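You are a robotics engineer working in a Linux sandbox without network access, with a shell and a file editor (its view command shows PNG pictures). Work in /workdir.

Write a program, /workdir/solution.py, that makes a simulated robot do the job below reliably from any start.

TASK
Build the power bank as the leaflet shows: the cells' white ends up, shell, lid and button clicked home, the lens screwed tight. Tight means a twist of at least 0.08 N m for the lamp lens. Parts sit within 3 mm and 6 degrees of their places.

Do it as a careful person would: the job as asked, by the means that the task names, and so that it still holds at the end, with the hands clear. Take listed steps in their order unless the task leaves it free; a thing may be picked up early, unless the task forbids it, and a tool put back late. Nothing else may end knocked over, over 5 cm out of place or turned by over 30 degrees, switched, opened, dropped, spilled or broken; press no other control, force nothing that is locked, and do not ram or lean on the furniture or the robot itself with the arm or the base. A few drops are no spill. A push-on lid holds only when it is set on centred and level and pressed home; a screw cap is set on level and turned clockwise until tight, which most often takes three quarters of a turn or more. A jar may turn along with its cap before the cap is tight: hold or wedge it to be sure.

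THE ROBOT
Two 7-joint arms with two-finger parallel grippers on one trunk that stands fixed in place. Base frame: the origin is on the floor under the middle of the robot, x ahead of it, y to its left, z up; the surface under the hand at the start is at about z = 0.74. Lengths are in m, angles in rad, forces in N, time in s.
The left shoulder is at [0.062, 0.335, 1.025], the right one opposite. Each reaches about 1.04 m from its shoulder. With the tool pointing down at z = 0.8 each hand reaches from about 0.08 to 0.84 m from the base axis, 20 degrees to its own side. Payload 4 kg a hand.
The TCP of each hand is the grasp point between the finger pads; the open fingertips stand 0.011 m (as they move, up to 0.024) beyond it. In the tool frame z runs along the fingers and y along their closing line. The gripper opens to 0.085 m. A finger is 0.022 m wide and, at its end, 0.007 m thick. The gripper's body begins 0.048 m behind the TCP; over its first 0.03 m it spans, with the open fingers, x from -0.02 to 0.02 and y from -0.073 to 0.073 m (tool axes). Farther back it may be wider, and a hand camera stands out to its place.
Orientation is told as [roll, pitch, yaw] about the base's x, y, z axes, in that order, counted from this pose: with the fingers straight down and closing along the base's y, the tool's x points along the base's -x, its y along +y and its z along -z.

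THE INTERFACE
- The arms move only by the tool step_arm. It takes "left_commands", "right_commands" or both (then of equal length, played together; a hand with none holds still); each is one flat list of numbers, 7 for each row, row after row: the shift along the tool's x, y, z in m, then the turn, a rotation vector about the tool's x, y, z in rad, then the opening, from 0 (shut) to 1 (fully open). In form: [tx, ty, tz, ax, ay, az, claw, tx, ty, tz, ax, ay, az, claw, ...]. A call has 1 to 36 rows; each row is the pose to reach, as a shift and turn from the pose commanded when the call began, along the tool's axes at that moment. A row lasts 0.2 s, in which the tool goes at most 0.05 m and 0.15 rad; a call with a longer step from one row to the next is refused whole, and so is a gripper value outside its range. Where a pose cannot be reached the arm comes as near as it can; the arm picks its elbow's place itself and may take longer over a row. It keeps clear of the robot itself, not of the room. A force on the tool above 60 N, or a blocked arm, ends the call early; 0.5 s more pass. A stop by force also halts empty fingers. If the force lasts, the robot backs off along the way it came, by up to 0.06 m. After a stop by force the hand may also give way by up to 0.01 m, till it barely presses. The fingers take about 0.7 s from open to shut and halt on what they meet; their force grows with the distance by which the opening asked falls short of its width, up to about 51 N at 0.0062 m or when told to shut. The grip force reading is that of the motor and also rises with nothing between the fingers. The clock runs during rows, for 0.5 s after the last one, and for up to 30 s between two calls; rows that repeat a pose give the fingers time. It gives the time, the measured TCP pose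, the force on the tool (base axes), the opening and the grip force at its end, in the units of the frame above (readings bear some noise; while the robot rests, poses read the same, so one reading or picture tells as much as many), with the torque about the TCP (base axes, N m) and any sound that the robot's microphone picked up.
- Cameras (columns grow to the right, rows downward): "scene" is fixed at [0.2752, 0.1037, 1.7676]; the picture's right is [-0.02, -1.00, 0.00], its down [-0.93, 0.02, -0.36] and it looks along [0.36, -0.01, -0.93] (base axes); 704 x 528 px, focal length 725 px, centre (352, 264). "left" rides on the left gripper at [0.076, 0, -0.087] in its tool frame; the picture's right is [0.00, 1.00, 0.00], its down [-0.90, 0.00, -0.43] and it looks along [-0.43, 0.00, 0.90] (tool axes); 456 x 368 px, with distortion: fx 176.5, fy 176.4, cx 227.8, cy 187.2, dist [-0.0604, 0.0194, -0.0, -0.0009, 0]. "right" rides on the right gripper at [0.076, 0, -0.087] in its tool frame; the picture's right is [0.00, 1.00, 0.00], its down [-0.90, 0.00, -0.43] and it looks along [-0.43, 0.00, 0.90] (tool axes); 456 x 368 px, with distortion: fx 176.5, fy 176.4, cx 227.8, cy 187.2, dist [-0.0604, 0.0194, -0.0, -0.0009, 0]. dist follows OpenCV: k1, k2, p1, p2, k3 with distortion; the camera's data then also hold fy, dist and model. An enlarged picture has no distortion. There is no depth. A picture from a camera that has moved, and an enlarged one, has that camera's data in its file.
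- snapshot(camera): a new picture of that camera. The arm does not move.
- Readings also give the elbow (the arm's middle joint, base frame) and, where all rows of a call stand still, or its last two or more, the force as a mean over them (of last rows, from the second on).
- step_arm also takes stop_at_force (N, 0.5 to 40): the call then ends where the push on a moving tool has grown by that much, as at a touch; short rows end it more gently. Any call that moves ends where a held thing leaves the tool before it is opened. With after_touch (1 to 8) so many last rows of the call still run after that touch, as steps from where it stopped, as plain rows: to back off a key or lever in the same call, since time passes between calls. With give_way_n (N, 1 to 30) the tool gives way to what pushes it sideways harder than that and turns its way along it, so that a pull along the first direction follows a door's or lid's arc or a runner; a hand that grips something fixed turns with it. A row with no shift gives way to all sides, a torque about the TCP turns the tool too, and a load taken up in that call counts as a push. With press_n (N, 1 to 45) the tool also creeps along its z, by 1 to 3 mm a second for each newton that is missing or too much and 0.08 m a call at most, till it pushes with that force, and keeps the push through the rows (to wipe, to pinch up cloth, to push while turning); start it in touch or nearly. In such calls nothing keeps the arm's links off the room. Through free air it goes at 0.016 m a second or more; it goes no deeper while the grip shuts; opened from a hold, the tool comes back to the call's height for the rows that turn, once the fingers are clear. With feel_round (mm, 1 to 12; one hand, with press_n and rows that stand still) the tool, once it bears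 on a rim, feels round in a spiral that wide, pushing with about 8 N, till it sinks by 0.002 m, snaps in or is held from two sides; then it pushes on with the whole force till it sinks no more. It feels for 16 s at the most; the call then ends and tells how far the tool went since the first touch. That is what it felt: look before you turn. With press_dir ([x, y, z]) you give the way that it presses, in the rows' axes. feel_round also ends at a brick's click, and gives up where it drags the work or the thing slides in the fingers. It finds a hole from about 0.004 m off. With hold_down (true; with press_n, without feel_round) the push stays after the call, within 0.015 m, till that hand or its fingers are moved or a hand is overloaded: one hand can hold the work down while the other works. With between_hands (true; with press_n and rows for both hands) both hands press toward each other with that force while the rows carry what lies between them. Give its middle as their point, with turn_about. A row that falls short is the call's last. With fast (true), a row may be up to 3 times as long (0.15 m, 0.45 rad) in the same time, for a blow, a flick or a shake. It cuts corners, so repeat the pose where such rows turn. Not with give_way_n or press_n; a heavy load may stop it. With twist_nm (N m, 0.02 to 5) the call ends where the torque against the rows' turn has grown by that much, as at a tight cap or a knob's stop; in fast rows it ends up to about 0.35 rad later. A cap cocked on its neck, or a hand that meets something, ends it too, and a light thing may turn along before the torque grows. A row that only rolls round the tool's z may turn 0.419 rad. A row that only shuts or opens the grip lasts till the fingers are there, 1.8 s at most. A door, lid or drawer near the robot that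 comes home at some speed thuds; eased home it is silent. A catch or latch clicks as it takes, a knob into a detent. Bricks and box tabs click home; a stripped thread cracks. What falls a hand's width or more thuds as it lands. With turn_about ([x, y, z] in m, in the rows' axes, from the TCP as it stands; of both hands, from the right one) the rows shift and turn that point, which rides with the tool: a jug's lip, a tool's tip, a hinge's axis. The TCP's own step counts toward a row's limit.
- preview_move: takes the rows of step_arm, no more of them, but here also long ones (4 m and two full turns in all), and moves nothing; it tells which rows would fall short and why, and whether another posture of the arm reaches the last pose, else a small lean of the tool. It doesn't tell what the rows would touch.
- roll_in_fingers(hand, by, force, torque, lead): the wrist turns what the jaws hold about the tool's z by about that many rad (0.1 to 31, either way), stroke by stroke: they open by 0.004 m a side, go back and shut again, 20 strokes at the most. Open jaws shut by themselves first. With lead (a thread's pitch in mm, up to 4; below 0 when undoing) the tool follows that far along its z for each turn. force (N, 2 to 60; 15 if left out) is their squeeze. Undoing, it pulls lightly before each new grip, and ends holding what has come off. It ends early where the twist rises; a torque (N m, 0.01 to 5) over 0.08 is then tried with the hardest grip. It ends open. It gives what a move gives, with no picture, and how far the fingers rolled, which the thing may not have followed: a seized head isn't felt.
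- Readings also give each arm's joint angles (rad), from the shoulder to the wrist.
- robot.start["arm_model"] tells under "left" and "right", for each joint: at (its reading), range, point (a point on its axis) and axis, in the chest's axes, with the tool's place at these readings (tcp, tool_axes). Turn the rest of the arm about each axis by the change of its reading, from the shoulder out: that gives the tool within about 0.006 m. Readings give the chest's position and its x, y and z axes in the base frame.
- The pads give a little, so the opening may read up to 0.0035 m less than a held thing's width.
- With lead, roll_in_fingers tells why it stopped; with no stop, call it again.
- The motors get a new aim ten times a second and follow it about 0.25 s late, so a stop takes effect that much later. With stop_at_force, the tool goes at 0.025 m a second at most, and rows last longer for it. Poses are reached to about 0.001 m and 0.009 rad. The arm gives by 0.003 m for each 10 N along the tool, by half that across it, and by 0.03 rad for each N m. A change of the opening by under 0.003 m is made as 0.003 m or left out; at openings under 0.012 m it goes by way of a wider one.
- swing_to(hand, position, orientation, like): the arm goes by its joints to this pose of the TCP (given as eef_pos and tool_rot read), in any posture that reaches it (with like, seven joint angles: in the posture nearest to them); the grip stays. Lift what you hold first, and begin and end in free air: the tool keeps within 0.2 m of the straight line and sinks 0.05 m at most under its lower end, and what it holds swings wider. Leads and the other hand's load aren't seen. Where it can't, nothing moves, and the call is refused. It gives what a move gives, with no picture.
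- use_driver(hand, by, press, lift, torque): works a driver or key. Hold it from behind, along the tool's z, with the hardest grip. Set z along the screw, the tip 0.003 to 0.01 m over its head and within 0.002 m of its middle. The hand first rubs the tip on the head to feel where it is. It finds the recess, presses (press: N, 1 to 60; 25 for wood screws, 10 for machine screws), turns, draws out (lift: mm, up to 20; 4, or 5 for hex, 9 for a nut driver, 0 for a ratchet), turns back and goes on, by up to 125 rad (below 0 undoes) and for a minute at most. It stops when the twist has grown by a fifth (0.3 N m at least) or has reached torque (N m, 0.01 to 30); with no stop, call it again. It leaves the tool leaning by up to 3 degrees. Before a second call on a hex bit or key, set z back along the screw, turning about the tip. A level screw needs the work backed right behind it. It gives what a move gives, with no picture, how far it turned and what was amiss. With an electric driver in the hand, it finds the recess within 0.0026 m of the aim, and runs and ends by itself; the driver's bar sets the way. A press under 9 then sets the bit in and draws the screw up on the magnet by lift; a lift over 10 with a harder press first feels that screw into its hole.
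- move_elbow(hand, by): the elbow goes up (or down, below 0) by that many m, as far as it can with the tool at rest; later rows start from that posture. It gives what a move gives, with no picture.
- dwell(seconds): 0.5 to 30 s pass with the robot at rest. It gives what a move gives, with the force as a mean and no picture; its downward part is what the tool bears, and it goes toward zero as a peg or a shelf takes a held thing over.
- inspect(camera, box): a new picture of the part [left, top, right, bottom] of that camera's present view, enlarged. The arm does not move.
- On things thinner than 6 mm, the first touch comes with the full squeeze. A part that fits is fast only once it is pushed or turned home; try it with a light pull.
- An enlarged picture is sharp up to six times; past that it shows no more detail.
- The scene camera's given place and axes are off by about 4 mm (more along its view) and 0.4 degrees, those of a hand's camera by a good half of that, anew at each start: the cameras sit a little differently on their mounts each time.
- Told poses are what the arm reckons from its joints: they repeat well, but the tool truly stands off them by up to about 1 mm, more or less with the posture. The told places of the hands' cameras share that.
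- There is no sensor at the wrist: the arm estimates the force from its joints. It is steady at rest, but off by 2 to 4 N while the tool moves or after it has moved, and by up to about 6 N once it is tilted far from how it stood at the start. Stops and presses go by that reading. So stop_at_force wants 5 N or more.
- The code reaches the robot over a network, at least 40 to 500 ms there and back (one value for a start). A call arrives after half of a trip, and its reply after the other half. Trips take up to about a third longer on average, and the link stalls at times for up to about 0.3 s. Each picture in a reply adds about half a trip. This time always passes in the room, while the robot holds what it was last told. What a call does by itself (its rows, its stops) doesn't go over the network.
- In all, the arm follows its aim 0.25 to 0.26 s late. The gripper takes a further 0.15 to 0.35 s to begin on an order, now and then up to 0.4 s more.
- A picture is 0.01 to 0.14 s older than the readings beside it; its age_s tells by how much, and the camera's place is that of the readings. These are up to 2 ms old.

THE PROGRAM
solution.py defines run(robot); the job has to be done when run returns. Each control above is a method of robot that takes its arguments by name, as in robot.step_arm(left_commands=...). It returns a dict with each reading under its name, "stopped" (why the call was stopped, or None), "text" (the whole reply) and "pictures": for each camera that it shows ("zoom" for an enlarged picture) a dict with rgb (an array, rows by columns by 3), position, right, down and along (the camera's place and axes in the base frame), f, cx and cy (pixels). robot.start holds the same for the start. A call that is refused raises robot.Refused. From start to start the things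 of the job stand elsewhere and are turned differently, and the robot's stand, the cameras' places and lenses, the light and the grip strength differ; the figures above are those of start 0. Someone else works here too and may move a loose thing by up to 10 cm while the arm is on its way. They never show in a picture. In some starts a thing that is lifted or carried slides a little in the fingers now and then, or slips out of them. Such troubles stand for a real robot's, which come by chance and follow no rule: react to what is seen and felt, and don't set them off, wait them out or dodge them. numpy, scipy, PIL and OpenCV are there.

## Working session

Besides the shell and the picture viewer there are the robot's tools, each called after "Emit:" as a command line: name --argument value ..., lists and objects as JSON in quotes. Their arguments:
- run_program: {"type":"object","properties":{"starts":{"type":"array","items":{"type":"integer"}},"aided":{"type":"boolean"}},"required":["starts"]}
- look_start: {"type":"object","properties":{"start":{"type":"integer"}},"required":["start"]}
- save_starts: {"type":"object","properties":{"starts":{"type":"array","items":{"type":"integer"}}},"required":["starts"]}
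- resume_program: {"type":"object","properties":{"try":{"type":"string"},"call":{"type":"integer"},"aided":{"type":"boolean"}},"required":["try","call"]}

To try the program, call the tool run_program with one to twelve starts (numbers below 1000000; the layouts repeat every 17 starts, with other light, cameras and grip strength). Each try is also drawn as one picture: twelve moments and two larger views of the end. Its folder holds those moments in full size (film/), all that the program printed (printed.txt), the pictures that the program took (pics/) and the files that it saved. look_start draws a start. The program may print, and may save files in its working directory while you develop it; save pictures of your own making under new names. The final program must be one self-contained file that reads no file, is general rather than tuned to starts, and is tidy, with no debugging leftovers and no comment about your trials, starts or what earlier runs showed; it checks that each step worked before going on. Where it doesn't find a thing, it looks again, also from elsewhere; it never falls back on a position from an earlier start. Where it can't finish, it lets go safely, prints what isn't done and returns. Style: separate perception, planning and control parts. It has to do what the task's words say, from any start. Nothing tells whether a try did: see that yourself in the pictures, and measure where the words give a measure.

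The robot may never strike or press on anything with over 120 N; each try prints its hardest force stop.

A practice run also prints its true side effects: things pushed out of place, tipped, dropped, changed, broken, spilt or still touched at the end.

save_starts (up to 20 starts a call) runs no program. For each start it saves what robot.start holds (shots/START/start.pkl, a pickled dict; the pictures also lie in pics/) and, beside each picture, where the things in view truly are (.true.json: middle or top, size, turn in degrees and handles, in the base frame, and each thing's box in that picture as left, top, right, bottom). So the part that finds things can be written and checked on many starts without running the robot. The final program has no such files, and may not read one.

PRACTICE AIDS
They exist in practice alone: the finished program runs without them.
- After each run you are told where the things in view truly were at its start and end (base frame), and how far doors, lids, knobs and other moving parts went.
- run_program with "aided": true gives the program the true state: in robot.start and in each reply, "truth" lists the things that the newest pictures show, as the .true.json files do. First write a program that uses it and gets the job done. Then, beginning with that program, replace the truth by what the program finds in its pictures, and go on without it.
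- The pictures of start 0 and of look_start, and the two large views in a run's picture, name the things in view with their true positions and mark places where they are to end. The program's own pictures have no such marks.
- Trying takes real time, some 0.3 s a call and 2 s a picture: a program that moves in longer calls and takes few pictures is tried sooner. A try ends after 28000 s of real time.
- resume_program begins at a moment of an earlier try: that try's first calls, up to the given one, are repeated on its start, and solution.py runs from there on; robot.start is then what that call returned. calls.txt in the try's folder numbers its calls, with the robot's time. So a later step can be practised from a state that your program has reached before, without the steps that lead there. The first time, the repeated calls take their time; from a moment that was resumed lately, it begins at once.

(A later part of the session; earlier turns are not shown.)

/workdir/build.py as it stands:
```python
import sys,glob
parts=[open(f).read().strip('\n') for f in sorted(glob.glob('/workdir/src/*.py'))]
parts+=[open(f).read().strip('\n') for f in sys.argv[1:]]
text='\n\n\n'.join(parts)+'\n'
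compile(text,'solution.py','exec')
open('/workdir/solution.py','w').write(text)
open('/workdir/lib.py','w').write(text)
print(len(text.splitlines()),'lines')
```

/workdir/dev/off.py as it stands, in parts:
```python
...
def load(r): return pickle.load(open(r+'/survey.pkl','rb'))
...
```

```bash
cd /workdir && sed -n 270,510p src/g_builder.py
```

```text
                raise Failure(f"the {seat.kind.name} could not be built in")
            try:
                self.advance(seat)
            except Trouble as trouble:
                print(f"{seat.kind.name}: {trouble}")
                self.let_go(self.robot.arm.width + 8 * MM)

    def advance(self, seat):
        """Does the next thing toward filling a seat: one carry, or the press that fastens the part there."""
        if self.to_press:
            return self.press_home(self.bench.built[-1], seat.press_gap)
        parts = self.candidates(seat.kind)
        for part in parts:
            if part.told_apart and seat.fastening in (None, "press") and self.bench.in_seat(part, seat):
                self.bench.loose.remove(part)
                return self.note_built(seat, fastened=False)
        leg = self.reach_for(parts, seat) if parts else None
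        if leg:
            self.carry(leg, seat)

    def note_built(self, seat, fastened):
        """Counts a part as built in; one that is not fastened has to be seen in its place for that."""
        self.bench.built.append(Part(seat.kind, seat.on(self.bench.built_in(seat.base).pose)))
        if not fastened and not self.scout.confirm(self.bench.built[-1]):
            self.write_off(self.bench.built[-1])
            raise Trouble("it does not show in its place")
        self.bench.drop_spares(seat.kind)
        self.to_press = seat.fastening == "press" and not fastened

    def write_off(self, part):
        """Takes a part, and those after it, off the list of what is built in, to be sought where they were."""
        while part in self.bench.built:
            lost = self.bench.built.pop()
            self.missed.insert(0, (lost.kind, lost.middle))
        self.to_press = False

    def candidates(self, kind):
        """Seeks what has gone missing; returns loose parts of a kind, at least one of which has been looked at well."""
        while self.missed:
            self.scout.seek_near(*self.missed.pop())
        parts = self.scout.find(kind)
        if any(part.told_apart or part.upside_down for part in parts):
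            return parts
        self.scout.examine(parts[0])
        if parts[0] in self.bench.loose:
            return parts[:1]
        self.missed.append((kind, parts[0].middle))
        return []

    def reach_for(self, parts, seat):
        """Plans the next carry and takes the hand over its part. Returns it if all is still as planned there."""
        leg = self.planner.next_leg(parts, seat)
        if leg is None:
            self.bench.loose.clear()
            self.scout.survey()
            raise Trouble("there is no way to take it")
        self.robot.use(leg.side).opening = leg.grip.opening
        self.robot.travel(leg.tool @ make_pose(-Planner.HOVER * Z))
        planned = replace(leg.part)
        if self.scout.check(leg.part) is None:
            self.missed.append((planned.kind, planned.middle))
            return None
        self.scout.sweep(np.r_[leg.part.middle[:2], MAT_TOP], 0.08)
        news = leg.part not in self.bench.loose or leg.part.told_apart != planned.told_apart or leg.part.doubtful > planned.doubtful
        as_planned = alike(leg.part, planned, 4 * MM, 6 * DEG) and self.planner.is_clear(leg, leg.part.pose @ leg.spin)
        return leg if as_planned and not news else None

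    def carry(self, leg, seat):
        self.take(leg)
        try:
            if leg.ending != "seating":
                return self.set_down(leg, leg.goal)
            fastened = self.put_in(leg, seat)
        except Trouble:
            self.put_back(leg)
            if leg.ending == "seating" and seat.base is COVER and not self.scout.confirm(self.bench.built_in(COVER)):
                self.write_off(self.bench.built_in(COVER))
            raise
        self.note_built(seat, fastened)

    def put_back(self, leg):
        """Stands a part that is still in the fingers where it came from; one that is not, is to be sought below them."""
        for _ in range(3):
            if self.holding(leg.grip):
                try:
                    return self.set_down(leg, leg.part.pose @ leg.spin, unseen=True)
                except Trouble as trouble:
                    print(f"{leg.part.kind.name}: {trouble}")
        if self.holding(leg.grip):
            self.robot.arm.feel_to(shifted(self.robot.arm.pose, -0.25 * Z), near=0.0, speed=0.025)
        self.missed.append((leg.part.kind, self.robot.arm.pose[:3, 3]))

    def holding(self, grip):
        return self.robot.load is not None and -4.5 * MM < self.robot.arm.width - grip.width < 2.5 * MM

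    def take(self, leg):
        arm, name = self.robot.arm, leg.part.kind.name
        arm.move(leg.tool @ make_pose((5 * MM - Planner.HOVER) * Z))
        if not arm.feel_to(leg.tool, near=2.5 * MM, speed=0.025):
            raise Trouble(f"the fingers met something on their way to the {name}")
        arm.set_opening(leg.grip.width - self.SQUEEZE)
        self.robot.load = Part(leg.part.kind, inverse(leg.grip.tool), leg.part.told_apart)
        self.bench.loose.remove(leg.part)
        if not self.holding(leg.grip) or arm.move(shifted(arm.pose, 0.02 * Z), pace=0.3):
            self.missed.append((leg.part.kind, leg.part.middle))
            raise Trouble(f"the fingers did not get hold of the {name}")

    def let_go(self, gap):
        arm = self.robot.arm
        arm.set_opening(gap)
        self.robot.load = None
        arm.move(arm.kinematics.drawn_in(arm.pose @ make_pose(-Planner.HOVER * Z)), pace=0.4)

    def set_down(self, leg, goal, unseen=False):
        """Stands the load on the bench."""
        arm, load = self.robot.arm, self.robot.load
        spot, will_tip = apply(goal, load.kind.middle), leg.ending == "tipping" or 0.1 < abs(goal[2, 2]) < 0.99
        self.robot.travel(shifted(goal @ inverse(load.pose), 0.06 * Z))
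        if not unseen:
            self.scout.sweep(np.r_[spot[:2], MAT_TOP], 0.08)
            if not self.planner.is_clear(leg, goal) or not self.bench.has_room(replace(load, pose=goal), self.bench.loose, 0):
                raise Trouble("something has come to where it was to be set down")
            if not will_tip:
                self.scout.check_load()
        tool = goal @ inverse(load.pose)
        arm.move(shifted(tool, 0.02 * Z), pace=0.4)
        arm.feel_to(shifted(tool, -2 * MM * Z), near=5 * MM)
        arm.move(shifted(arm.pose, 1 * MM * Z))
        self.let_go(leg.grip.opening)
        if will_tip:
            self.missed.append((load.kind, spot))
        else:
            self.bench.add(replace(load, pose=goal))

    def put_in(self, leg, seat):
        """Lowers the load into its seat and lets go of it; tells whether it was fastened there while still held."""
        arm, base = self.robot.arm, self.bench.built_in(seat.base)
        spin = inverse(seat.on(base.pose)) @ leg.goal
        above = self.bench.top_of_build() + 10 * MM
        for _ in range(3):
            snaps = arm.snaps
            goal = self.line_up(seat, base, spin, above)
            tool = goal @ inverse(self.robot.load.pose)
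            seated = arm.feel_to(shifted(tool, (seat.rest - 3 * MM) * Z), near=5.5 * MM)
            if not self.holding(leg.grip):
                raise Trouble("it has slipped out of the fingers")
            fastened = arm.snaps > snaps
            if seated and seat.fastening == "push":
                seated = fastened = fastened or arm.press_until_click()
            elif seated and seat.fastening == "screw":
                seated = fastened = self.screw_tight(goal, leg.grip)
            if seated:
                break
            arm.move(shifted(arm.pose, (above - goal[2, 3] + tool[2, 3] - arm.pose[2, 3]) * Z), pace=0.3)
        else:
            raise Trouble("it does not go into its seat")
        self.let_go(leg.grip.width + 8 * MM)
        return fastened

    def line_up(self, seat, base, spin, above):
        """Measures the build and the load, and holds the load at a height over its seat; returns the load's goal."""
        arm, load = self.robot.arm, self.robot.load

        def over(goal):
            return shifted(goal, (above - goal[2, 3]) * Z) @ inverse(load.pose)

        self.robot.travel(self.planner.look_past_load(arm.side, over(seat.on(base.pose) @ spin), arm.width, load))
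        goal = seat.on(self.measure_base(base)) @ spin
        self.robot.travel(shifted(over(goal), 8 * MM * Z))
        self.scout.check_load()
        if angle_between(over(goal)[:3, 2], -Z) > 8 * DEG:
            raise Trouble("it has swung in the fingers")
        arm.move(over(goal), pace=0.3)
        return goal

    def measure_base(self, base):
        """Brings the build's pose up to date from the part that the next one goes on; returns it as this arm sees it."""
        fit = self.scout.check_built(base)
        if fit.support < Scout.LIKELY:
            raise Trouble(f"the {base.kind.name} does not show where it was")
        level = make_pose([*fit.pose[:2, 3], base.pose[2, 3]], turn(np.arctan2(fit.pose[1, 0], fit.pose[0, 0]) * Z))
        motion = level @ inverse(base.pose)
        for part in self.bench.built:
            part.pose = motion @ part.pose
        return shifted(level, np.clip(fit.pose[2, 3] - level[2, 3], -1.5 * MM, 1.5 * MM) * Z)

    def screw_tight(self, goal, grip):
        """Takes a new, level grip on the seated load and screws it down. If it binds at once, undoes it again."""
        arm = self.robot.arm
        arm.set_opening(grip.width + 8 * MM)
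        arm.move(shifted(goal @ grip.tool, 2 * MM * Z), pace=0.2)
        turned, tight = arm.screw(8 * np.pi, self.TIGHT, self.THREAD_PITCH)
        if tight and turned > 1.5 * np.pi:
            return True
        if tight:
            arm.screw(-turned - np.pi, self.TIGHT, self.THREAD_PITCH)
        arm.set_opening(grip.width - self.SQUEEZE)
        self.robot.load.pose = inverse(grip.tool)
        return False

    def press_home(self, part, gap):
        """Presses on a part's top with the fingertips until it clicks."""
        arm = self.robot.arm
        top = part.pose[2, 3] + (14.7 * MM if part.kind is LID else part.kind.high[2])
        tool = tool_down([*part.pose[:2, 3], top + fingertip(gap)], np.arctan2(arm.pose[1, 1], arm.pose[0, 1]) - 90 * DEG)
        for _ in range(3):
            snaps = arm.snaps
            arm.set_opening(gap)
            self.robot.travel(shifted(tool, 8 * MM * Z))
            arm.feel_to(shifted(tool, -2 * MM * Z), near=5 * MM)
            clicked = arm.snaps > snaps or arm.press_until_click()
            arm.move(shifted(tool, Planner.HOVER * Z), pace=0.4)
            arm.set_opening(FULL_OPENING)
            if clicked:
                self.to_press = False
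                return
        self.write_off(part)
        raise Trouble("it did not click home")


def run(robot):
    robot, builder = Robot(robot), None
    try:
        robot.set_up()
        builder = Builder(robot)
        builder.build()
    except (Trouble, Failure) as reason:
        steps = builder.steps_left() if builder else STEPS
        print(f"Stopped: {reason}. Not done: {', '.join(seat.kind.name for seat in steps)}.")
    try:
        robot.park()
    except Trouble as trouble:
        print(f"The hand could not be parked: {trouble}.")
```

```bash
cd /workdir && cat dev/trace.py dev/drop.py dev/t_mc.py dev/off.py; cat tmp/ev.sh tmp/tr.sh; ls shots/0 shots/0/pics
```

```text
# ---- dev tracing hooks
import pickle as _pk, time as _time, os as _os, sys as _sys, traceback as _tb
np.set_printoptions(suppress=True,precision=1,linewidth=200,legacy='1.25')
_LOG=open('trace.txt','w'); _N=[0]; _T=[0.0]; _TRUTH={}; _CALLS=[0]; _REC=[]; _ELB=[9.]; _MAT=[0.]
def _log(*a): print('%4d %5.0f'%(_CALLS[0],_T[0]),*a,file=_LOG,flush=True)
_print=print
def print(*a,**k):
    if 'file' not in k: _log('PRINT',*a); _print('#%d'%_CALLS[0],*[str(x)[:150] for x in a])
    else: _print(*a,**k)
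class _Spy:
    def __init__(s,r): s.r=r; s.start=r.start; s.Refused=r.Refused
    def __getattr__(s,n):
        f=getattr(s.r,n)
        def g(**k):
            r=f(**k); _CALLS[0]+=1; _T[0]=r.get('time',_T[0]); s.last=r
            if 'truth' in r: _TRUTH['now']=r['truth']
            t=r.get('text','')
            if r.get('stopped') or 'heard' in t: _log('    reply',n,(r.get('stopped') or '')[:170],[l for l in t.split('\n') if 'heard' in l])
            if 'press_n' in k:
                sd='left' if 'left_commands' in k else 'right'; _log('  press',k['press_n'],np.array(r[sd+'_eef_pos'])*1e3,'F',np.array(r[sd+'_force']),'w%.1f'%(r[sd+'_width']*1e3))
            if 'right_elbow' in r: _REC.append(dict(call=_CALLS[0],**{x:r[x] for x in r if x.startswith(('left_','right_'))})); _ELB[0]=min(_ELB[0],r['right_elbow'][1])
            if n=='dwell': _log('    dwell')
            if n=='roll_in_fingers': _log('    rolled',r.get('fingers rolled'),r.get('strokes'),r.get('left_eef_pos'),r.get('right_eef_pos'))
            return r
        return g
def _save(view,parts,tag,**extra):
    _N[0]+=1
    _REC.append(dict(n=_N[0],tag=tag,jpg=cv2.imencode('.png',view.rgb.astype(np.uint8))[1],f=view.focal,c=view.centre,camera=view.camera,tool=view.tool,fingers=view.fingers,parts=[(p.kind.name,p.pose) for p in parts],others=[(p.kind.name,p.pose) for p in view.parts],truth=_TRUTH.get('now'),**extra))
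    return '<%d>'%_N[0]
def _err(p):
    ts=[t for t in _TRUTH.get('now') or [] if p.kind.name in t['name'] and (p.kind is not CELL or 'lith' in t['name'])]
    if not ts: return ''
    t=min(ts,key=lambda t:np.linalg.norm(p.middle-t['centre'])); return 'err%s tilt %s'%((p.middle-t['centre'])*1e3,t['tilt'])
def _d(p): return '%s %s t%.0f'%(p.kind.name,p.middle*1e3,angle_between(p.pose[:3,2],Z)/DEG)
_U=np.r_[[MM]*3,[DEG]*3]
_identify=identify
def identify(view,bench,kinds,point):
    f=_identify(view,bench,kinds,point)
    if not f.parts: _log("  identify",_save(view,[],"identify",kinds=[k.name for k in kinds],point=point,mat=bench.mat),"none"); return f
    p=f.parts[0]
    _log('  identify',_save(view,[p],'identify',kinds=[k.name for k in kinds],point=point,mat=bench.mat),_d(p),'s%.2f'%f.support,_err(p) if f.support>.4 else len(kinds)); return f
_locate=locate
def locate(views,bench,kind,point,radius,hints):
    t0=_time.process_time(); f=_locate(views,bench,kind,point,radius,hints)
    _log('  LOCATE',kind.name,*[_save(v,f.parts,'locate',kind=kind.name,point=point,mat=bench.mat,hints=[h.pose for h in hints],call0=_CALLS[0],radius=radius) for v in views],*([_d(f.parts[0]),'s%.2f e%.0f'%(f.support,f.extent),_err(f.parts[0])] if f.parts else []),'%.0fs'%(_time.process_time()-t0)); return f
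_masks=colour_masks
def colour_masks(view,bench):
    _log('  sweep',_save(view,bench.things(),'sweep',mat=bench.mat)); return _masks(view,bench)
_fit_held=fit_held
def fit_held(view,guess):
    f=_fit_held(view,guess); T=inverse(view.tool); a=T@guess.pose; b=T@aligned(f.parts[0],guess.pose)
    _log('  held',_save(view,f.parts,'held',guess=guess.pose),guess.kind.name,'s%.2f'%f.support,(apply(b,guess.kind.middle)-apply(a,guess.kind.middle))*1e3,turn_vector(b[:3,:3]@a[:3,:3].T)/DEG,_err(f.parts[0])); return f
_cb=Scout.check_built
def check_built(self,part):
    global polish
    keep=polish; got=[]
    def spy(view,*a): got.append(view); return keep(view,*a)
    polish=spy
    try: f=_cb(self,part)
    finally: polish=keep
    _log('  built',_save(got[0],f.parts,'built',guess=part.pose),part.kind.name,'s%.2f e%.0f'%(f.support,f.extent),difference(part.pose,f.pose)/_U,_err(f.parts[0])); return f
Scout.check_built=check_built
def _wrap(cls,name,after):
    f=getattr(cls,name)
    def g(self,*a,**k):
        t0=_time.process_time(); r=f(self,*a,**k); m=after(self,r,_time.process_time()-t0,*a,**k)
        if m: _log(*m)
        return r
    setattr(cls,name,g)
_tl=lambda T:round(angle_between(T[:3,2],-Z)/DEG)
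_wrap(Planner,'next_leg',lambda s,l,dt,parts,seat:('LEG',_d(l.part),l.side,'w%.0f'%(l.grip.width*1e3),'%d>%d'%(_tl(l.tool),_tl(l.goal@l.grip.tool)),l.ending,apply(l.goal,l.part.kind.middle)*1e3 if l.ending!='seating' else '','c%.1f %.1fs'%(l.cost,dt)) if l else('NO LEG',))
_wrap(Arm,'feel_to',lambda s,r,dt,goal,**k:('  feel',r,s.side[0],'left',(s.pose[:3,3]-goal[:3,3])*1e3,'F',np.array(s.robot.last[s.side+'_force']),'w%.1f'%(s.width*1e3),'q',s.joints))
_wrap(Builder,'take',lambda s,r,dt,leg:('  took w%.1f'%(s.robot.arm.width*1e3),))
_wrap(Builder,'note_built',lambda s,r,dt,seat,*a,**k:('INSTALLED',seat.kind.name))
_wrap(Scout,'examine',lambda s,r,dt,p:('  examined',_d(p),p.told_apart))
_wrap(Scout,'check',lambda s,r,dt,p:('  checked',_d(p),_err(p),'doubt' if p.doubtful else '','' if r else 'GONE') if p.studied or p.doubtful or not r else None)
_wrap(Robot,'set_up',lambda s,r,dt:_MAT.__setitem__(0,s.bench.mat[1,3]))
_wrap(Arm,'swing',lambda s,r,dt,g:('  swing',s.side,s.joints))
_wrap(Arm,'calibrate',lambda s,r,dt:('cal',difference(CAMERA_MOUNT,s.mount)/_U))
_run=run
def run(robot):
    try: _run(_Spy(robot))
    except Exception: _log(_tb.format_exc()); _print(_tb.format_exc()[-900:])
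    finally: _pk.dump(_REC,open('rec.pkl','wb')); _print('calls',_CALLS[0],'sim %.0f cpu %.0f elbow-wall %.2f'%(_T[0],_time.process_time(),_ELB[0]-_MAT[0]+.61))
# ---- dev: throws parts on purpose, to practise the recovery
_DROPPED=[]; _RNG=[]
_put_in=Builder.put_in
def put_in(self,leg,seat):
    R=self.robot; arm=R.arm; load=R.load
    if not _RNG: _RNG.append(np.random.default_rng(int(abs(arm.mount[0,3])*1e9)%100000))
    rng=_RNG[0]; k=seat.kind.name
    if k in _DROPPED or seat.kind is CELL: return _put_in(self,leg,seat)
    _DROPPED.append(k); H=self.bench.built[0].pose
    for _ in range(200):
        mode=rng.random()<0.5
        tool=leg.goal@leg.grip.tool
        tool=make_pose(rotation=turn(rng.uniform(-.7,.7)*Z)@tool[:3,:3])
        if mode:
            a=rng.uniform(0,2*np.pi); d=np.array([np.cos(a),np.sin(a)]); d=d/np.abs(d/[.040,.026]).max()+d*rng.uniform(-.006,.015)
            at=apply(H,[*d,0]); at[2]=self.bench.top_of_build()+rng.uniform(.015,.03)
        else:
            tool=tool@make_pose(rotation=turn(rng.choice([-1,1])*rng.uniform(35,58)*DEG*Y))
            T=Terrain(self.bench,self.bench.things()); sp=self.planner.free_spots(T,.05); sp=sp[self.bench.within_mat(sp)>0]
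            if not len(sp): continue
            at=sp[rng.integers(len(sp))]+rng.uniform(.04,.10)*Z
        held=tool@load.pose; mid=apply(held,load.kind.middle); low=apply(held,load.kind.skin)[:,2].min()
        tool=shifted(tool,at-np.r_[mid[:2],low])
        if np.isfinite(self.planner.strain(arm.side,tool)[0]) and np.isfinite(self.planner.crowding(Terrain(self.bench,self.bench.things()),tool[None],leg.grip)[0]): break
    else: return _put_in(self,leg,seat)
    R.travel(tool); o=arm.opening; arm.set_opening(leg.grip.width+.014); arm.move(arm.pose@make_pose(-.03*Z)); arm.set_opening(o)
    _log('DROP',seat.kind.name,'edge' if mode else 'tilt',at*1e3); raise Trouble('thrown')
Builder.put_in=put_in
Builder.TRIES=12
_install=Builder.install
def install(self,seat):
    try: _install(self,seat)
    except (Failure,Trouble) as f:
        print('FAILED',f); self.missed=[]
        if seat.kind in (COVER,SHELL,LID): raise
Builder.install=install
# Monte Carlo: is there a leg for a part dropped anywhere near the build or leaflet?  t_mc.py seed n kinds
import sys; sys.path.insert(0,'/workdir/dev')
from off import *
rng=np.random.default_rng(int(sys.argv[1])); N=int(sys.argv[2])
def scene(layout,step):
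    s=pickle.load(open('/workdir/shots/%d/start.pkl'%layout,'rb')); import json
    T=sum((json.load(open(f)) if isinstance(json.load(open(f)),list) else [] for f in glob.glob('/workdir/shots/%d/pics/*.true.json'%layout)),[])
    h=[t for t in T if 'holder' in t['name']][0]['centre']; mat=make_pose([h[0]+.015,h[1],MAT_TOP],turn(-90*DEG*Z)); b=Bench(mat)
    b.built.append(Part(HOLDER,make_pose([h[0],h[1],MAT_TOP],mat[:3,:3])))
    for seat in STEPS[:step]: b.built.append(Part(seat.kind,seat.on(b.built_in(seat.base).pose)))
    chest=make_pose(s["chest position"],np.transpose(s["chest axes"]))
    return b,Planner(b,{sd:Kinematics(s['arm_model'][sd],chest) for sd in Planner.SIDES})
def sample(b,k):
    while True:
        top=k.tops[rng.integers(len(k.tops))] if k is not LENS else [Z,-Z,X][rng.integers(3)]
        near=rng.random()<.6
        xy=apply(b.built[0].pose,[*rng.uniform(-1,1,2)*([.05,.036]+k.radius*1.1),0]) if near else apply(b.mat,[rng.uniform(-.33,.33),rng.uniform(.09,.165),0])
        xy[2]=b.floor(xy); p=Part(k,k.resting(top,rng.uniform(0,7),xy),True)
        sk=p.skin; p.pose=shifted(p.pose,-(sk[:,2]-b.floor(sk)).min()*Z); sk=p.skin
        if any(inside(o.body,sk).any() or inside(p.body,o.skin).any() for o in b.built) or inside(b.leaflet,sk).any(): continue
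        if not k.flat and rng.random()<.5: p.pose=p.pose@k.turned(k.twins[0])
        return p,near
if __name__=='__main__':
  for name in sys.argv[3:]:
    k=KINDS[name]; step=max(i for i,s in enumerate(STEPS) if s.kind is k); t0=time.time(); print(name,len(odd_grips(k)),'grips %.1fs'%(time.time()-t0)); C=Counter()
    for i in range(N):
        lay=rng.integers(17); b,P=scene(lay,step); p,near=sample(b,k); b.loose=[p]
        l=P.next_leg([p],STEPS[step]); C['build' if near else 'leaflet',l.ending if l else 'NONE']+=1
        if not l: loc=inverse(b.built[0].pose)@p.pose; print('  none: layout',lay,(apply(loc,k.middle)*1e3).round(),'z',loc[:3,2].round(1),'x',loc[:3,0].round(1))
    print(' ',sorted(C.items()),'%.0fs'%(time.time()-t0),flush=True)
# offline helpers
import sys,pickle,glob,time; sys.path.insert(0,'/workdir')
from lib import *
import lib
from PIL import Image
np.set_printoptions(suppress=True,precision=2,linewidth=170,legacy='1.25')
RUNS=sorted(glob.glob('/workdir/runs/01[12]_*'),key=lambda r:int(r.split('start')[1]))
def load(r): return pickle.load(open(r+'/survey.pkl','rb'))
def mk(p,mount=CAMERA_MOUNT,gains=(1,1,1)): return View(p['pic'],p['pose']@mount,p['pose'],p['w'],gains)
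def draw(view,parts,scale=1):
    im=cv2.resize(view.rgb.astype(np.uint8),None,fx=scale,fy=scale,interpolation=cv2.INTER_CUBIC)
    if parts:
        m=visible_outline(view,parts)
        for p in view.project(m.points): cv2.circle(im,tuple(np.round(((p+.5)*scale-.5)*16).astype(int)),14,(255,0,255),-1,cv2.LINE_AA,4)
    return im
def label(im,text):
    im=np.ascontiguousarray(im); cv2.putText(im,text,(3,14),0,.5,(0,0,0),3); cv2.putText(im,text,(3,14),0,.5,(255,255,0),1); return im
def sheet(ims,nc,out='/workdir/tmp/a.png',sc=1):
    ims=[cv2.resize(i,None,fx=sc,fy=sc,interpolation=cv2.INTER_AREA) for i in ims]
    w=max(i.shape[1] for i in ims); h=max(i.shape[0] for i in ims)
    W=Image.new('RGB',(w*nc,h*((len(ims)+nc-1)//nc)))
    for k,i in enumerate(ims): W.paste(Image.fromarray(i),((k%nc)*w,(k//nc)*h))
    W.save(out)
U6=np.r_[[MM]*3,[DEG]*3]
KINDS={k.name:k for k in (HOLDER,CELL,COVER,BOARD,SHELL,LID,LENS,BUTTON,STAND)}
_RC={}
def rec(run):
    if run not in _RC: _RC[run]={r['n']:r for r in pickle.load(open(glob.glob('/workdir/runs/'+run+'/rec.pkl')[0],'rb')) if 'n' in r}
    return _RC[run]
def rview(r):
    v=View(dict(rgb=cv2.imdecode(r['jpg'],1),f=r['f'],cx=r['c'][0]+.5,cy=r['c'][1]+.5),r['camera'],r['tool'],0.05,np.ones(3)); v.fingers=r['fingers']
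    if 'others' in r: v.parts=[Part(KINDS[k],p) for k,p in r['others']]
    else: v.parts=[Part(k,p) for p,b in r['bodies'] for k in KINDS.values() if (k.boxes.shape==b.shape and np.allclose(k.boxes,b)) or (k is HOLDER and abs(b[0,1,0]-.05)<1e-6)]
    return v,[Part(KINDS[k],p) for k,p in r['parts']]
def show(items,nc=3,sc=1,out='/workdir/tmp/a.png'):
    ims=[]
    for run,n in items:
        r=rec(run)[n]; v,p=rview(r); ims.append(label(draw(v,[q for q in p if q.kind.patches],1),'%s %d %s'%(run,n,r['tag'])))
    sheet(ims,nc,out,sc)
def terr(p,truth):
    ts=[t for t in truth or [] if p.kind.name in t['name'] and (p.kind is not CELL or 'lith' in t['name'])]
    if not ts: return np.full(3,np.nan),np.nan
    t=min(ts,key=lambda t:np.linalg.norm(p.middle-t['centre'])); return (p.middle-t['centre'])*1e3,t['tilt']
def tilt(p): return round(angle_between(p.pose[:3,2],Z)/DEG)
def world(run,n,nbuilt=None):
    """Bench and planner as they were at sweep record n."""
    r=rec(run)[n]; assert r['tag']=='sweep'; b=Bench(r['mat'])
    for k,p in r['parts']:
        part=Part(KINDS[k],p,True)
        if part.kind is STAND: b.fixtures.append(part)
        elif part.kind is HOLDER or b.built: b.built.append(part)
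        else: b.loose.append(part)
    s=pickle.load(open('/workdir/shots/%d/start.pkl'%(int(run.split('start')[1])%17),'rb'))
    chest=make_pose(s["chest position"],np.transpose(s["chest axes"]))
    return b,Planner(b,{sd:Kinematics(s['arm_model'][sd],chest) for sd in Planner.SIDES})
def sweep_at(run,call):
    import re
    ls=[l.split() for l in open(glob.glob('/workdir/runs/'+run+'/trace.txt')[0]) if ' sweep <' in l]
    return int([l for l in ls if int(l[0])<=call][-1][-1].strip('<>'))
#!/bin/bash
# ev.sh RUN from to : main events
awk -v a=${2:-0} -v b=${3:-9999} '$1>=a && $1<=b' /workdir/runs/$1/trace.txt | grep -E "LOCATE|DROP|PRINT|LEG|INSTALLED|checked|reply|swing" | sed 's/; the commanded pose is now the measured one//; s/  */ /g; s/\.[0-9]\([] ]\)/\1/g' | cut -c1-135
#!/bin/bash
# tr.sh RUN from to  (call numbers)
awk -v a=$2 -v b=$3 '$1>=a && $1<=b' /workdir/runs/$1/trace.txt | grep -v ' sweep <' | sed 's/; the commanded pose is now the measured one//; s/  */ /g' | cut -c1-150
shots/0:
pics
start.pkl

shots/0/pics:
000_left.json
000_left.png
000_left.true.json
000_right.json
000_right.png
000_right.true.json
000_scene.json
000_scene.png
000_scene.true.json
```

```bash
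cd /workdir && python3 - <<'E'
import re
s=open('dev/t_mc.py').read()
s=s.replace("T=sum((json.load(open(f)) if isinstance(json.load(open(f)),list) else [] for f in","T=sum((json.load(open(f))['things'] for f in")
open('dev/t_mc.py','w').write(s)
E
python3 build.py && (timeout 500 python3 dev/t_mc.py 1 12 cell cover board > tmp/mc1.txt 2>&1 & timeout 500 python3 dev/t_mc.py 1 12 shell lid lens button > tmp/mc2.txt 2>&1; wait); cat tmp/mc1.txt tmp/mc2.txt
```

```text
2038 lines
cell 456 grips 0.1s
  [(('build', 'standing'), 4), (('build', 'tipping'), 1), (('leaflet', 'standing'), 5), (('leaflet', 'tipping'), 2)] 43s
cover 1232 grips 0.5s
  [(('build', 'standing'), 1), (('build', 'tipping'), 5), (('leaflet', 'seating'), 2), (('leaflet', 'tipping'), 4)] 13s
board 1036 grips 0.4s
  [(('build', 'seating'), 2), (('build', 'standing'), 1), (('leaflet', 'seating'), 2), (('leaflet', 'tipping'), 7)] 8s
shell 1690 grips 2.7s
  [(('build', 'seating'), 1), (('build', 'standing'), 7), (('build', 'tipping'), 1), (('leaflet', 'standing'), 2), (('leaflet', 'tipping'), 1)] 27s
lid 1050 grips 0.6s
  [(('build', 'seating'), 1), (('build', 'standing'), 2), (('build', 'tipping'), 3), (('leaflet', 'seating'), 3), (('leaflet', 'standing'), 2), (('leaflet', 'tipping'), 1)] 11s
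lens 144 grips 0.1s
  none: layout 13 [69. 17. 14.] z [ 0.3 -0.9  0. ] x [-0.  0.  1.]
  [(('build', 'NONE'), 1), (('build', 'seating'), 1), (('build', 'tipping'), 1), (('leaflet', 'seating'), 1), (('leaflet', 'standing'), 2), (('leaflet', 'tipping'), 6)] 14s
button 288 grips 0.1s
  [(('build', 'tipping'), 4), (('leaflet', 'standing'), 5), (('leaflet', 'tipping'), 3)] 16s
```

```bash
cd /workdir && cp -r src tmp/src_021b && (timeout 550 python3 dev/t_mc.py 2 50 cover board lens lid > tmp/mc1.txt 2>&1 & timeout 550 python3 dev/t_mc.py 2 40 button shell cell > tmp/mc2.txt 2>&1; wait); cat tmp/mc1.txt tmp/mc2.txt; python3 build.py dev/trace.py
```

```text
cover 1232 grips 0.4s
  [(('build', 'seating'), 3), (('build', 'standing'), 11), (('build', 'tipping'), 10), (('leaflet', 'seating'), 5), (('leaflet', 'standing'), 6), (('leaflet', 'tipping'), 15)] 56s
board 1036 grips 0.4s
  none: layout 4 [ 7. 80.  5.] z [0. 0. 1.] x [-0.6  0.8  0. ]
  none: layout 6 [-9. 61.  5.] z [0. 0. 1.] x [ 1.  -0.3  0. ]
  [(('build', 'NONE'), 2), (('build', 'seating'), 3), (('build', 'standing'), 5), (('build', 'tipping'), 15), (('leaflet', 'seating'), 7), (('leaflet', 'standing'), 9), (('leaflet', 'tipping'), 9)] 46s
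lens 144 grips 0.0s
  none: layout 0 [-64.   9.  14.] z [0.1 1.  0. ] x [-0. -0.  1.]
  none: layout 4 [17. 59. 14.] z [-1.  -0.2  0. ] x [0. 0. 1.]
  none: layout 4 [32. 53. 14.] z [-0.5 -0.9  0. ] x [0. 0. 1.]
  none: layout 0 [30. 58. 10.] z [ 0.  0. -1.] x [-0.8  0.7  0. ]
  none: layout 15 [-52.  58.  14.] z [-0.5 -0.9  0. ] x [0. 0. 1.]
  [(('build', 'NONE'), 5), (('build', 'seating'), 2), (('build', 'standing'), 3), (('build', 'tipping'), 5), (('leaflet', 'seating'), 4), (('leaflet', 'standing'), 8), (('leaflet', 'tipping'), 23)] 59s
lid 1050 grips 0.8s
  none: layout 5 [-271.  152.   10.] z [0. 0. 1.] x [1.  0.1 0. ]
  [(('build', 'seating'), 9), (('build', 'standing'), 5), (('build', 'tipping'), 14), (('leaflet', 'NONE'), 1), (('leaflet', 'seating'), 5), (('leaflet', 'standing'), 5), (('leaflet', 'tipping'), 11)] 37s
button 288 grips 0.1s
  none: layout 3 [60.  9.  8.] z [ 0. -0. -1.] x [0.8 0.6 0. ]
  none: layout 14 [ 36. 108.   7.] z [0.9 0.5 0. ] x [-0. -0.  1.]
  none: layout 4 [-2. 39.  7.] z [-1.  -0.1 -0. ] x [-0. -0.  1.]
  none: layout 15 [ 5. 49.  7.] z [ 0.7 -0.7 -0. ] x [ 0. -0.  1.]
  [(('build', 'NONE'), 3), (('build', 'standing'), 5), (('build', 'tipping'), 1), (('leaflet', 'NONE'), 1), (('leaflet', 'seating'), 5), (('leaflet', 'standing'), 16), (('leaflet', 'tipping'), 9)] 51s
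shell 1690 grips 2.8s
  none: layout 1 [-305.  137.   28.] z [ 0.2 -1.   0. ] x [1.  0.2 0. ]
  [(('build', 'seating'), 5), (('build', 'standing'), 15), (('build', 'tipping'), 2), (('leaflet', 'NONE'), 1), (('leaflet', 'seating'), 2), (('leaflet', 'standing'), 9), (('leaflet', 'tipping'), 6)] 70s
cell 456 grips 0.2s
  [(('build', 'seating'), 8), (('build', 'standing'), 10), (('build', 'tipping'), 1), (('leaflet', 'seating'), 2), (('leaflet', 'standing'), 16), (('leaflet', 'tipping'), 3)] 92s
2124 lines
```

Emit:
run_program --starts '[51,61,62,63]' --aided true

```text
start 51: the program ran to its end; ended at 4484 s after 2177 calls; force stops 2, the hardest at 76 N; side effects: none; picture: runs/022_start51/film.png
truly, at the start (base frame, m): lithium cell middle [0.587, 0.458, 0.778], turned -87.0 degrees; lithium cell middle [0.518, -0.009, 0.778], turned -137.0 degrees; lithium cell middle [0.522, 0.434, 0.778], turned 77.0 degrees; lithium cell middle [0.616, 0.251, 0.778], turned -112.0 degrees; lithium cell middle [0.742, 0.118, 0.778], turned -96.0 degrees; lithium cell middle [0.694, 0.437, 0.778], turned 158.0 degrees; contact cover middle [0.74, 0.315, 0.755], turned -104.0 degrees; charging board middle [0.735, -0.03, 0.759], turned -90.0 degrees; power bank shell middle [0.615, -0.035, 0.783], turned -94.0 degrees; power bank lid middle [0.758, -0.204, 0.756], turned 164.0 degrees; power button middle [0.523, -0.179, 0.753], turned -148.0 degrees; lamp lens middle [0.644, -0.192, 0.755], turned -164.0 degrees; cell holder middle [0.645, 0.13, 0.756], turned -90.0 degrees; green work mat middle [0.66, 0.13, 0.747], turned -90.0 degrees
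truly, at the end (base frame, m): lithium cell middle [0.555, -0.079, 0.783], turned -41.0 degrees; lithium cell middle [0.587, -0.07, 0.783], turned 52.0 degrees; lithium cell middle [0.58, -0.037, 0.783], turned 124.0 degrees; lithium cell middle [0.567, -0.058, 0.783], turned 40.0 degrees; lithium cell middle [0.599, -0.049, 0.783], turned 143.0 degrees; lithium cell middle [0.575, -0.09, 0.783], turned -111.0 degrees; contact cover middle [0.577, -0.064, 0.818], turned -121.0 degrees; charging board middle [0.577, -0.064, 0.825], turned 60.0 degrees; power bank shell middle [0.577, -0.064, 0.795], turned 59.0 degrees; power bank lid middle [0.577, -0.064, 0.838], turned 59.0 degrees; power button middle [0.523, -0.179, 0.753], turned -148.0 degrees; lamp lens middle [0.565, -0.084, 0.852], turned -119.0 degrees; white plug middle [0.427, 0.719, 0.751], turned -90.0 degrees; cell holder middle [0.577, -0.064, 0.756], turned 59.0 degrees; mini computer middle [0.542, 0.747, 0.774], turned -90.0 degrees; white lead middle [0.334, 0.765, 0.749]
#406 lens: the left arm did not get to its goal
#407 lens: stopped in row 5 (left hand): the force on the tool passed its limit at 76 N (the readings are from after the stop); the commanded pose is now t
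#409 lens: stopped in row 3 (left hand): the force on the tool passed its limit at 75 N (the readings are from after the stop); the commanded pose is now t
#410 lens: the lid does not show where it was
#547 lens: no lens is to be seen
#645 lens: no lens is to be seen
#742 lens: no lens is to be seen
#829 lens: no lens is to be seen
#926 lens: no lens is to be seen
#1023 lens: no lens is to be seen
#1112 lens: no lens is to be seen
#1209 lens: no lens is to be seen
#1305 lens: no lens is to be seen
#1390 lens: no lens is to be seen
#1486 lens: no lens is to be seen
#1583 lens: no lens is to be seen
#1681 lens: no lens is to be seen
#1779 lens: no lens is to be seen
#1877 lens: no lens is to be seen
#1976 lens: no lens is to be seen
#2073 lens: no lens is to be seen
#2173 lens: no lens is to be seen
#2175 Stopped: the lens could not be built in. Not done: lens, button.
calls 2177 sim 4484 cpu 587 elbow-wall 0.15

start 61: the program ran to its end; ended at 900 s after 407 calls; force stops 0; side effects: none; picture: runs/022_start61/film.png
truly, at the start (base frame, m): lithium cell middle [0.523, 0.015, 0.778], turned -88.0 degrees; lithium cell middle [0.5, 0.085, 0.778], turned -101.0 degrees; lithium cell middle [0.451, 0.196, 0.772], turned 30.0 degrees; lithium cell middle [0.704, -0.054, 0.778], turned 8.0 degrees; lithium cell middle [0.636, 0.098, 0.778], turned 3.0 degrees; lithium cell middle [0.563, 0.392, 0.749], turned -180.0 degrees; contact cover middle [0.694, 0.126, 0.755], turned 93.0 degrees; charging board middle [0.685, -0.13, 0.759], turned -90.0 degrees; power bank shell middle [0.598, -0.139, 0.774], turned -15.0 degrees; power bank lid middle [0.525, -0.057, 0.756], turned 179.0 degrees; power button middle [0.515, -0.267, 0.753],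 turned -95.0 degrees; lamp lens middle [0.5, -0.145, 0.755], turned -67.0 degrees; cell holder middle [0.595, 0.03, 0.756], turned -90.0 degrees; green work mat middle [0.61, 0.03, 0.747], turned -90.0 degrees
truly, at the end (base frame, m): lithium cell middle [0.607, 0.006, 0.783], turned -148.0 degrees; lithium cell middle [0.585, 0.031, 0.783], turned -71.0 degrees; lithium cell middle [0.607, 0.03, 0.783], turned 12.0 degrees; lithium cell middle [0.584, 0.006, 0.783], turned 24.0 degrees; lithium cell middle [0.608, 0.054, 0.783], turned -58.0 degrees; lithium cell middle [0.585, 0.054, 0.783], turned -170.0 degrees; contact cover middle [0.596, 0.031, 0.818], turned 90.0 degrees; charging board middle [0.596, 0.031, 0.825], turned -90.0 degrees; power bank shell middle [0.596, 0.031, 0.795], turned 90.0 degrees; power bank lid middle [0.596, 0.031, 0.838], turned -90.0 degrees; power button middle [0.596, 0.004, 0.844], turned -90.0 degrees; lamp lens middle [0.596, 0.054, 0.852], turned -49.0 degrees; mini computer middle [0.492, 0.647, 0.774], turned -90.0 degrees; white plug middle [0.377, 0.619, 0.751], turned -90.0 degrees; white lead middle [0.284, 0.665, 0.749]
calls 407 sim 900 cpu 92 elbow-wall 0.23

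start 62: the program ran to its end; ended at 1279 s after 543 calls; force stops 0; side effects: none; picture: runs/022_start62/film.png
truly, at the start (base frame, m): lithium cell middle [0.472, -0.074, 0.749], turned -90.0 degrees; lithium cell middle [0.581, 0.109, 0.778], turned -83.0 degrees; lithium cell middle [0.553, 0.354, 0.778], turned 31.0 degrees; lithium cell middle [0.633, 0.147, 0.778], turned -73.0 degrees; lithium cell middle [0.748, 0.154, 0.778], turned -2.0 degrees; lithium cell middle [0.617, 0.302, 0.778], turned 170.0 degrees; contact cover middle [0.743, 0.29, 0.755], turned -68.0 degrees; charging board middle [0.735, -0.08, 0.759], turned -90.0 degrees; power bank shell middle [0.731, 0.034, 0.774], turned 85.0 degrees; power bank lid middle [0.788, -0.252, 0.755], turned 165.0 degrees; power button middle [0.494, -0.25, 0.747], turned 100.0 degrees; lamp lens middle [0.799, -0.18, 0.755], turned 145.0 degrees; cell holder middle [0.645, 0.08, 0.756], turned -90.0 degrees; green work mat middle [0.66, 0.08, 0.747], turned -90.0 degrees
truly, at the end (base frame, m): lithium cell middle [0.634, 0.103, 0.783], turned 49.0 degrees; lithium cell middle [0.657, 0.079, 0.783], turned -97.0 degrees; lithium cell middle [0.634, 0.055, 0.783], turned 74.0 degrees; lithium cell middle [0.634, 0.079, 0.783], turned -58.0 degrees; lithium cell middle [0.657, 0.103, 0.783], turned 79.0 degrees; contact cover middle [0.645, 0.079, 0.818], turned -90.0 degrees; charging board middle [0.645, 0.079, 0.825], turned -90.0 degrees; power bank shell middle [0.646, 0.08, 0.795], turned -90.0 degrees; power bank lid middle [0.646, 0.08, 0.838], turned -90.0 degrees; power button middle [0.646, 0.053, 0.844], turned -90.0 degrees; lamp lens middle [0.646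, 0.103, 0.852], turned -152.0 degrees; white plug middle [0.427, 0.669, 0.751], turned -90.0 degrees; mini computer middle [0.542, 0.697, 0.774], turned -90.0 degrees; white lead middle [0.333, 0.715, 0.749]
calls 543 sim 1279 cpu 106 elbow-wall 0.19

start 63: the program ran to its end; ended at 962 s after 454 calls; force stops 0; side effects: none; picture: runs/022_start63/film.png
truly, at the start (base frame, m): lithium cell middle [0.541, -0.002, 0.778], turned -18.0 degrees; lithium cell middle [0.541, 0.282, 0.778], turned -13.0 degrees; lithium cell middle [0.554, 0.063, 0.778], turned 146.0 degrees; lithium cell middle [0.747, 0.134, 0.778], turned -54.0 degrees; lithium cell middle [0.8, -0.013, 0.778], turned -123.0 degrees; lithium cell middle [0.624, 0.351, 0.778], turned 83.0 degrees; contact cover middle [0.706, 0.265, 0.755], turned -65.0 degrees; charging board middle [0.735, -0.08, 0.759], turned -90.0 degrees; power bank shell middle [0.616, -0.044, 0.774], turned 36.0 degrees; power bank lid middle [0.764, -0.251, 0.756], turned -84.0 degrees; power button middle [0.483, -0.128, 0.747], turned 59.0 degrees; lamp lens middle [0.498, -0.07, 0.752], turned -42.0 degrees; cell holder middle [0.645, 0.08, 0.756], turned -90.0 degrees; green work mat middle [0.66, 0.08, 0.747], turned -90.0 degrees
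truly, at the end (base frame, m): lithium cell middle [0.635, 0.079, 0.783], turned 11.0 degrees; lithium cell middle [0.657, 0.055, 0.783], turned -103.0 degrees; lithium cell middle [0.658, 0.08, 0.783], turned 146.0 degrees; lithium cell middle [0.657, 0.103, 0.783], turned -103.0 degrees; lithium cell middle [0.634, 0.055, 0.783], turned 126.0 degrees; contact cover middle [0.646, 0.079, 0.818], turned -90.0 degrees; charging board middle [0.646, 0.079, 0.825], turned -90.0 degrees; power bank shell middle [0.646, 0.079, 0.795], turned -90.0 degrees; power bank lid middle [0.646, 0.079, 0.838], turned -90.0 degrees; power button middle [0.646, 0.052, 0.844], turned 90.0 degrees; lamp lens middle [0.646, 0.102, 0.852], turned -75.0 degrees; white plug middle [0.427, 0.669, 0.751], turned -90.0 degrees; mini computer middle [0.542, 0.697, 0.774], turned -90.0 degrees; white lead middle [0.334, 0.715, 0.749]; white plug middle [0.427, 0.761, 0.751], turned -90.0 degrees
calls 454 sim 962 cpu 79 elbow-wall 0.19
```

```bash
cd /workdir && bash tmp/tr.sh 022_start51 375 425 | cut -c1-170; cat runs/022_start51/calls.txt | sed -n '392,412p' | cut -c1-200
```

```text
 377 806 LEG lens [558.5 -81.2 755.5] t0 left w28 0>0 seating c0.0 0.2s
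 379 814 swing right [ 0.1 0.2 0. 1.6 -0. 1.3 1.5]
 382 820 identify <105> lens [560.7 -81.6 755.4] t0 s0.86 err[-0.3 -0.6 0.4] tilt 0
 385 826 feel True l left [ 0.4 0.1 -0.1] F [0.8 1.2 1. ] w39.6 q [ 0.7 1.1 0. 1. -0. 1.1 0.1]
 387 829 took w27.5
 390 833 built <107> lid s0.93 e116 [-0.3 0.4 1. 0.1 0.1 0. ] err[-0.3 -0.2 0.6] tilt 0
 393 837 held <108> lens s0.84 [-1.2 -0.1 1. ] [-0.3 -1.1 -0. ] err[-1.3 -0.2 -1.1] tilt 0
 395 842 feel True l left [0.7 0.2 4.8] F [0.2 0.8 5.5] w27.5 q [ 0.4 0.8 0.1 1.1 -0.1 1.2 0. ]
 398 910 rolled 15.708 6 [0.6462, 0.1522, 0.8669] [0.4595, -0.2807, 1.03]
 404 922 built <109> lid s0.08 e115 [ 0.5 -0.5 -0. -0. -0. -0.1] err[ 60.2 -63.7 -43.4] tilt 0
 406 927 PRINT lens: the left arm did not get to its goal
 407 928 reply step_arm stopped in row 5 (left hand): the force on the tool passed its limit at 76 N (the readings are from after the stop) []
 407 928 PRINT lens: stopped in row 5 (left hand): the force on the tool passed its limit at 76 N (the readings are from after the stop)
 409 931 reply step_arm stopped in row 3 (left hand): the force on the tool passed its limit at 75 N (the readings are from after the stop) []
 409 931 PRINT lens: stopped in row 3 (left hand): the force on the tool passed its limit at 75 N (the readings are from after the stop)
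 410 933 reply step_arm stopped in row 4 (left hand): the force on the tool changed by as much as was asked; the commanded pose now lies on the row's 
 410 933 feel False l left [ 0.8 -0.5 250.2] F [-0.9 1.4 -0.3] w27.5 q [ 0.7 1. -0.1 0.9 0.1 1.3 0.1]
 410 933 PRINT lens: the lid does not show where it was
 416 944 identify <111> cell [625.2 -95.5 755.2] t90 s0.42 err[ 38.2 -25.5 -27.8] tilt 0
 425 973 swing left [-0.4 0.3 -0. 1.6 0. 1.3 1.9]
392 836.8 s step_arm
393 836.9 s inspect
394 838.8 s step_arm
395 841.5 s step_arm
396 843.4 s step_arm
397 844.9 s step_arm
398 909.9 s roll_in_fingers
399 911.9 s step_arm
400 913.5 s step_arm
401 918.5 s step_arm
402 920.4 s step_arm
403 921.8 s step_arm
404 922.0 s inspect
405 925.0 s step_arm
406 926.7 s step_arm
407 928.3 s step_arm
408 930.0 s step_arm
409 931.2 s step_arm
410 932.6 s step_arm
411 934.9 s step_arm
412 937.0 s step_arm
```

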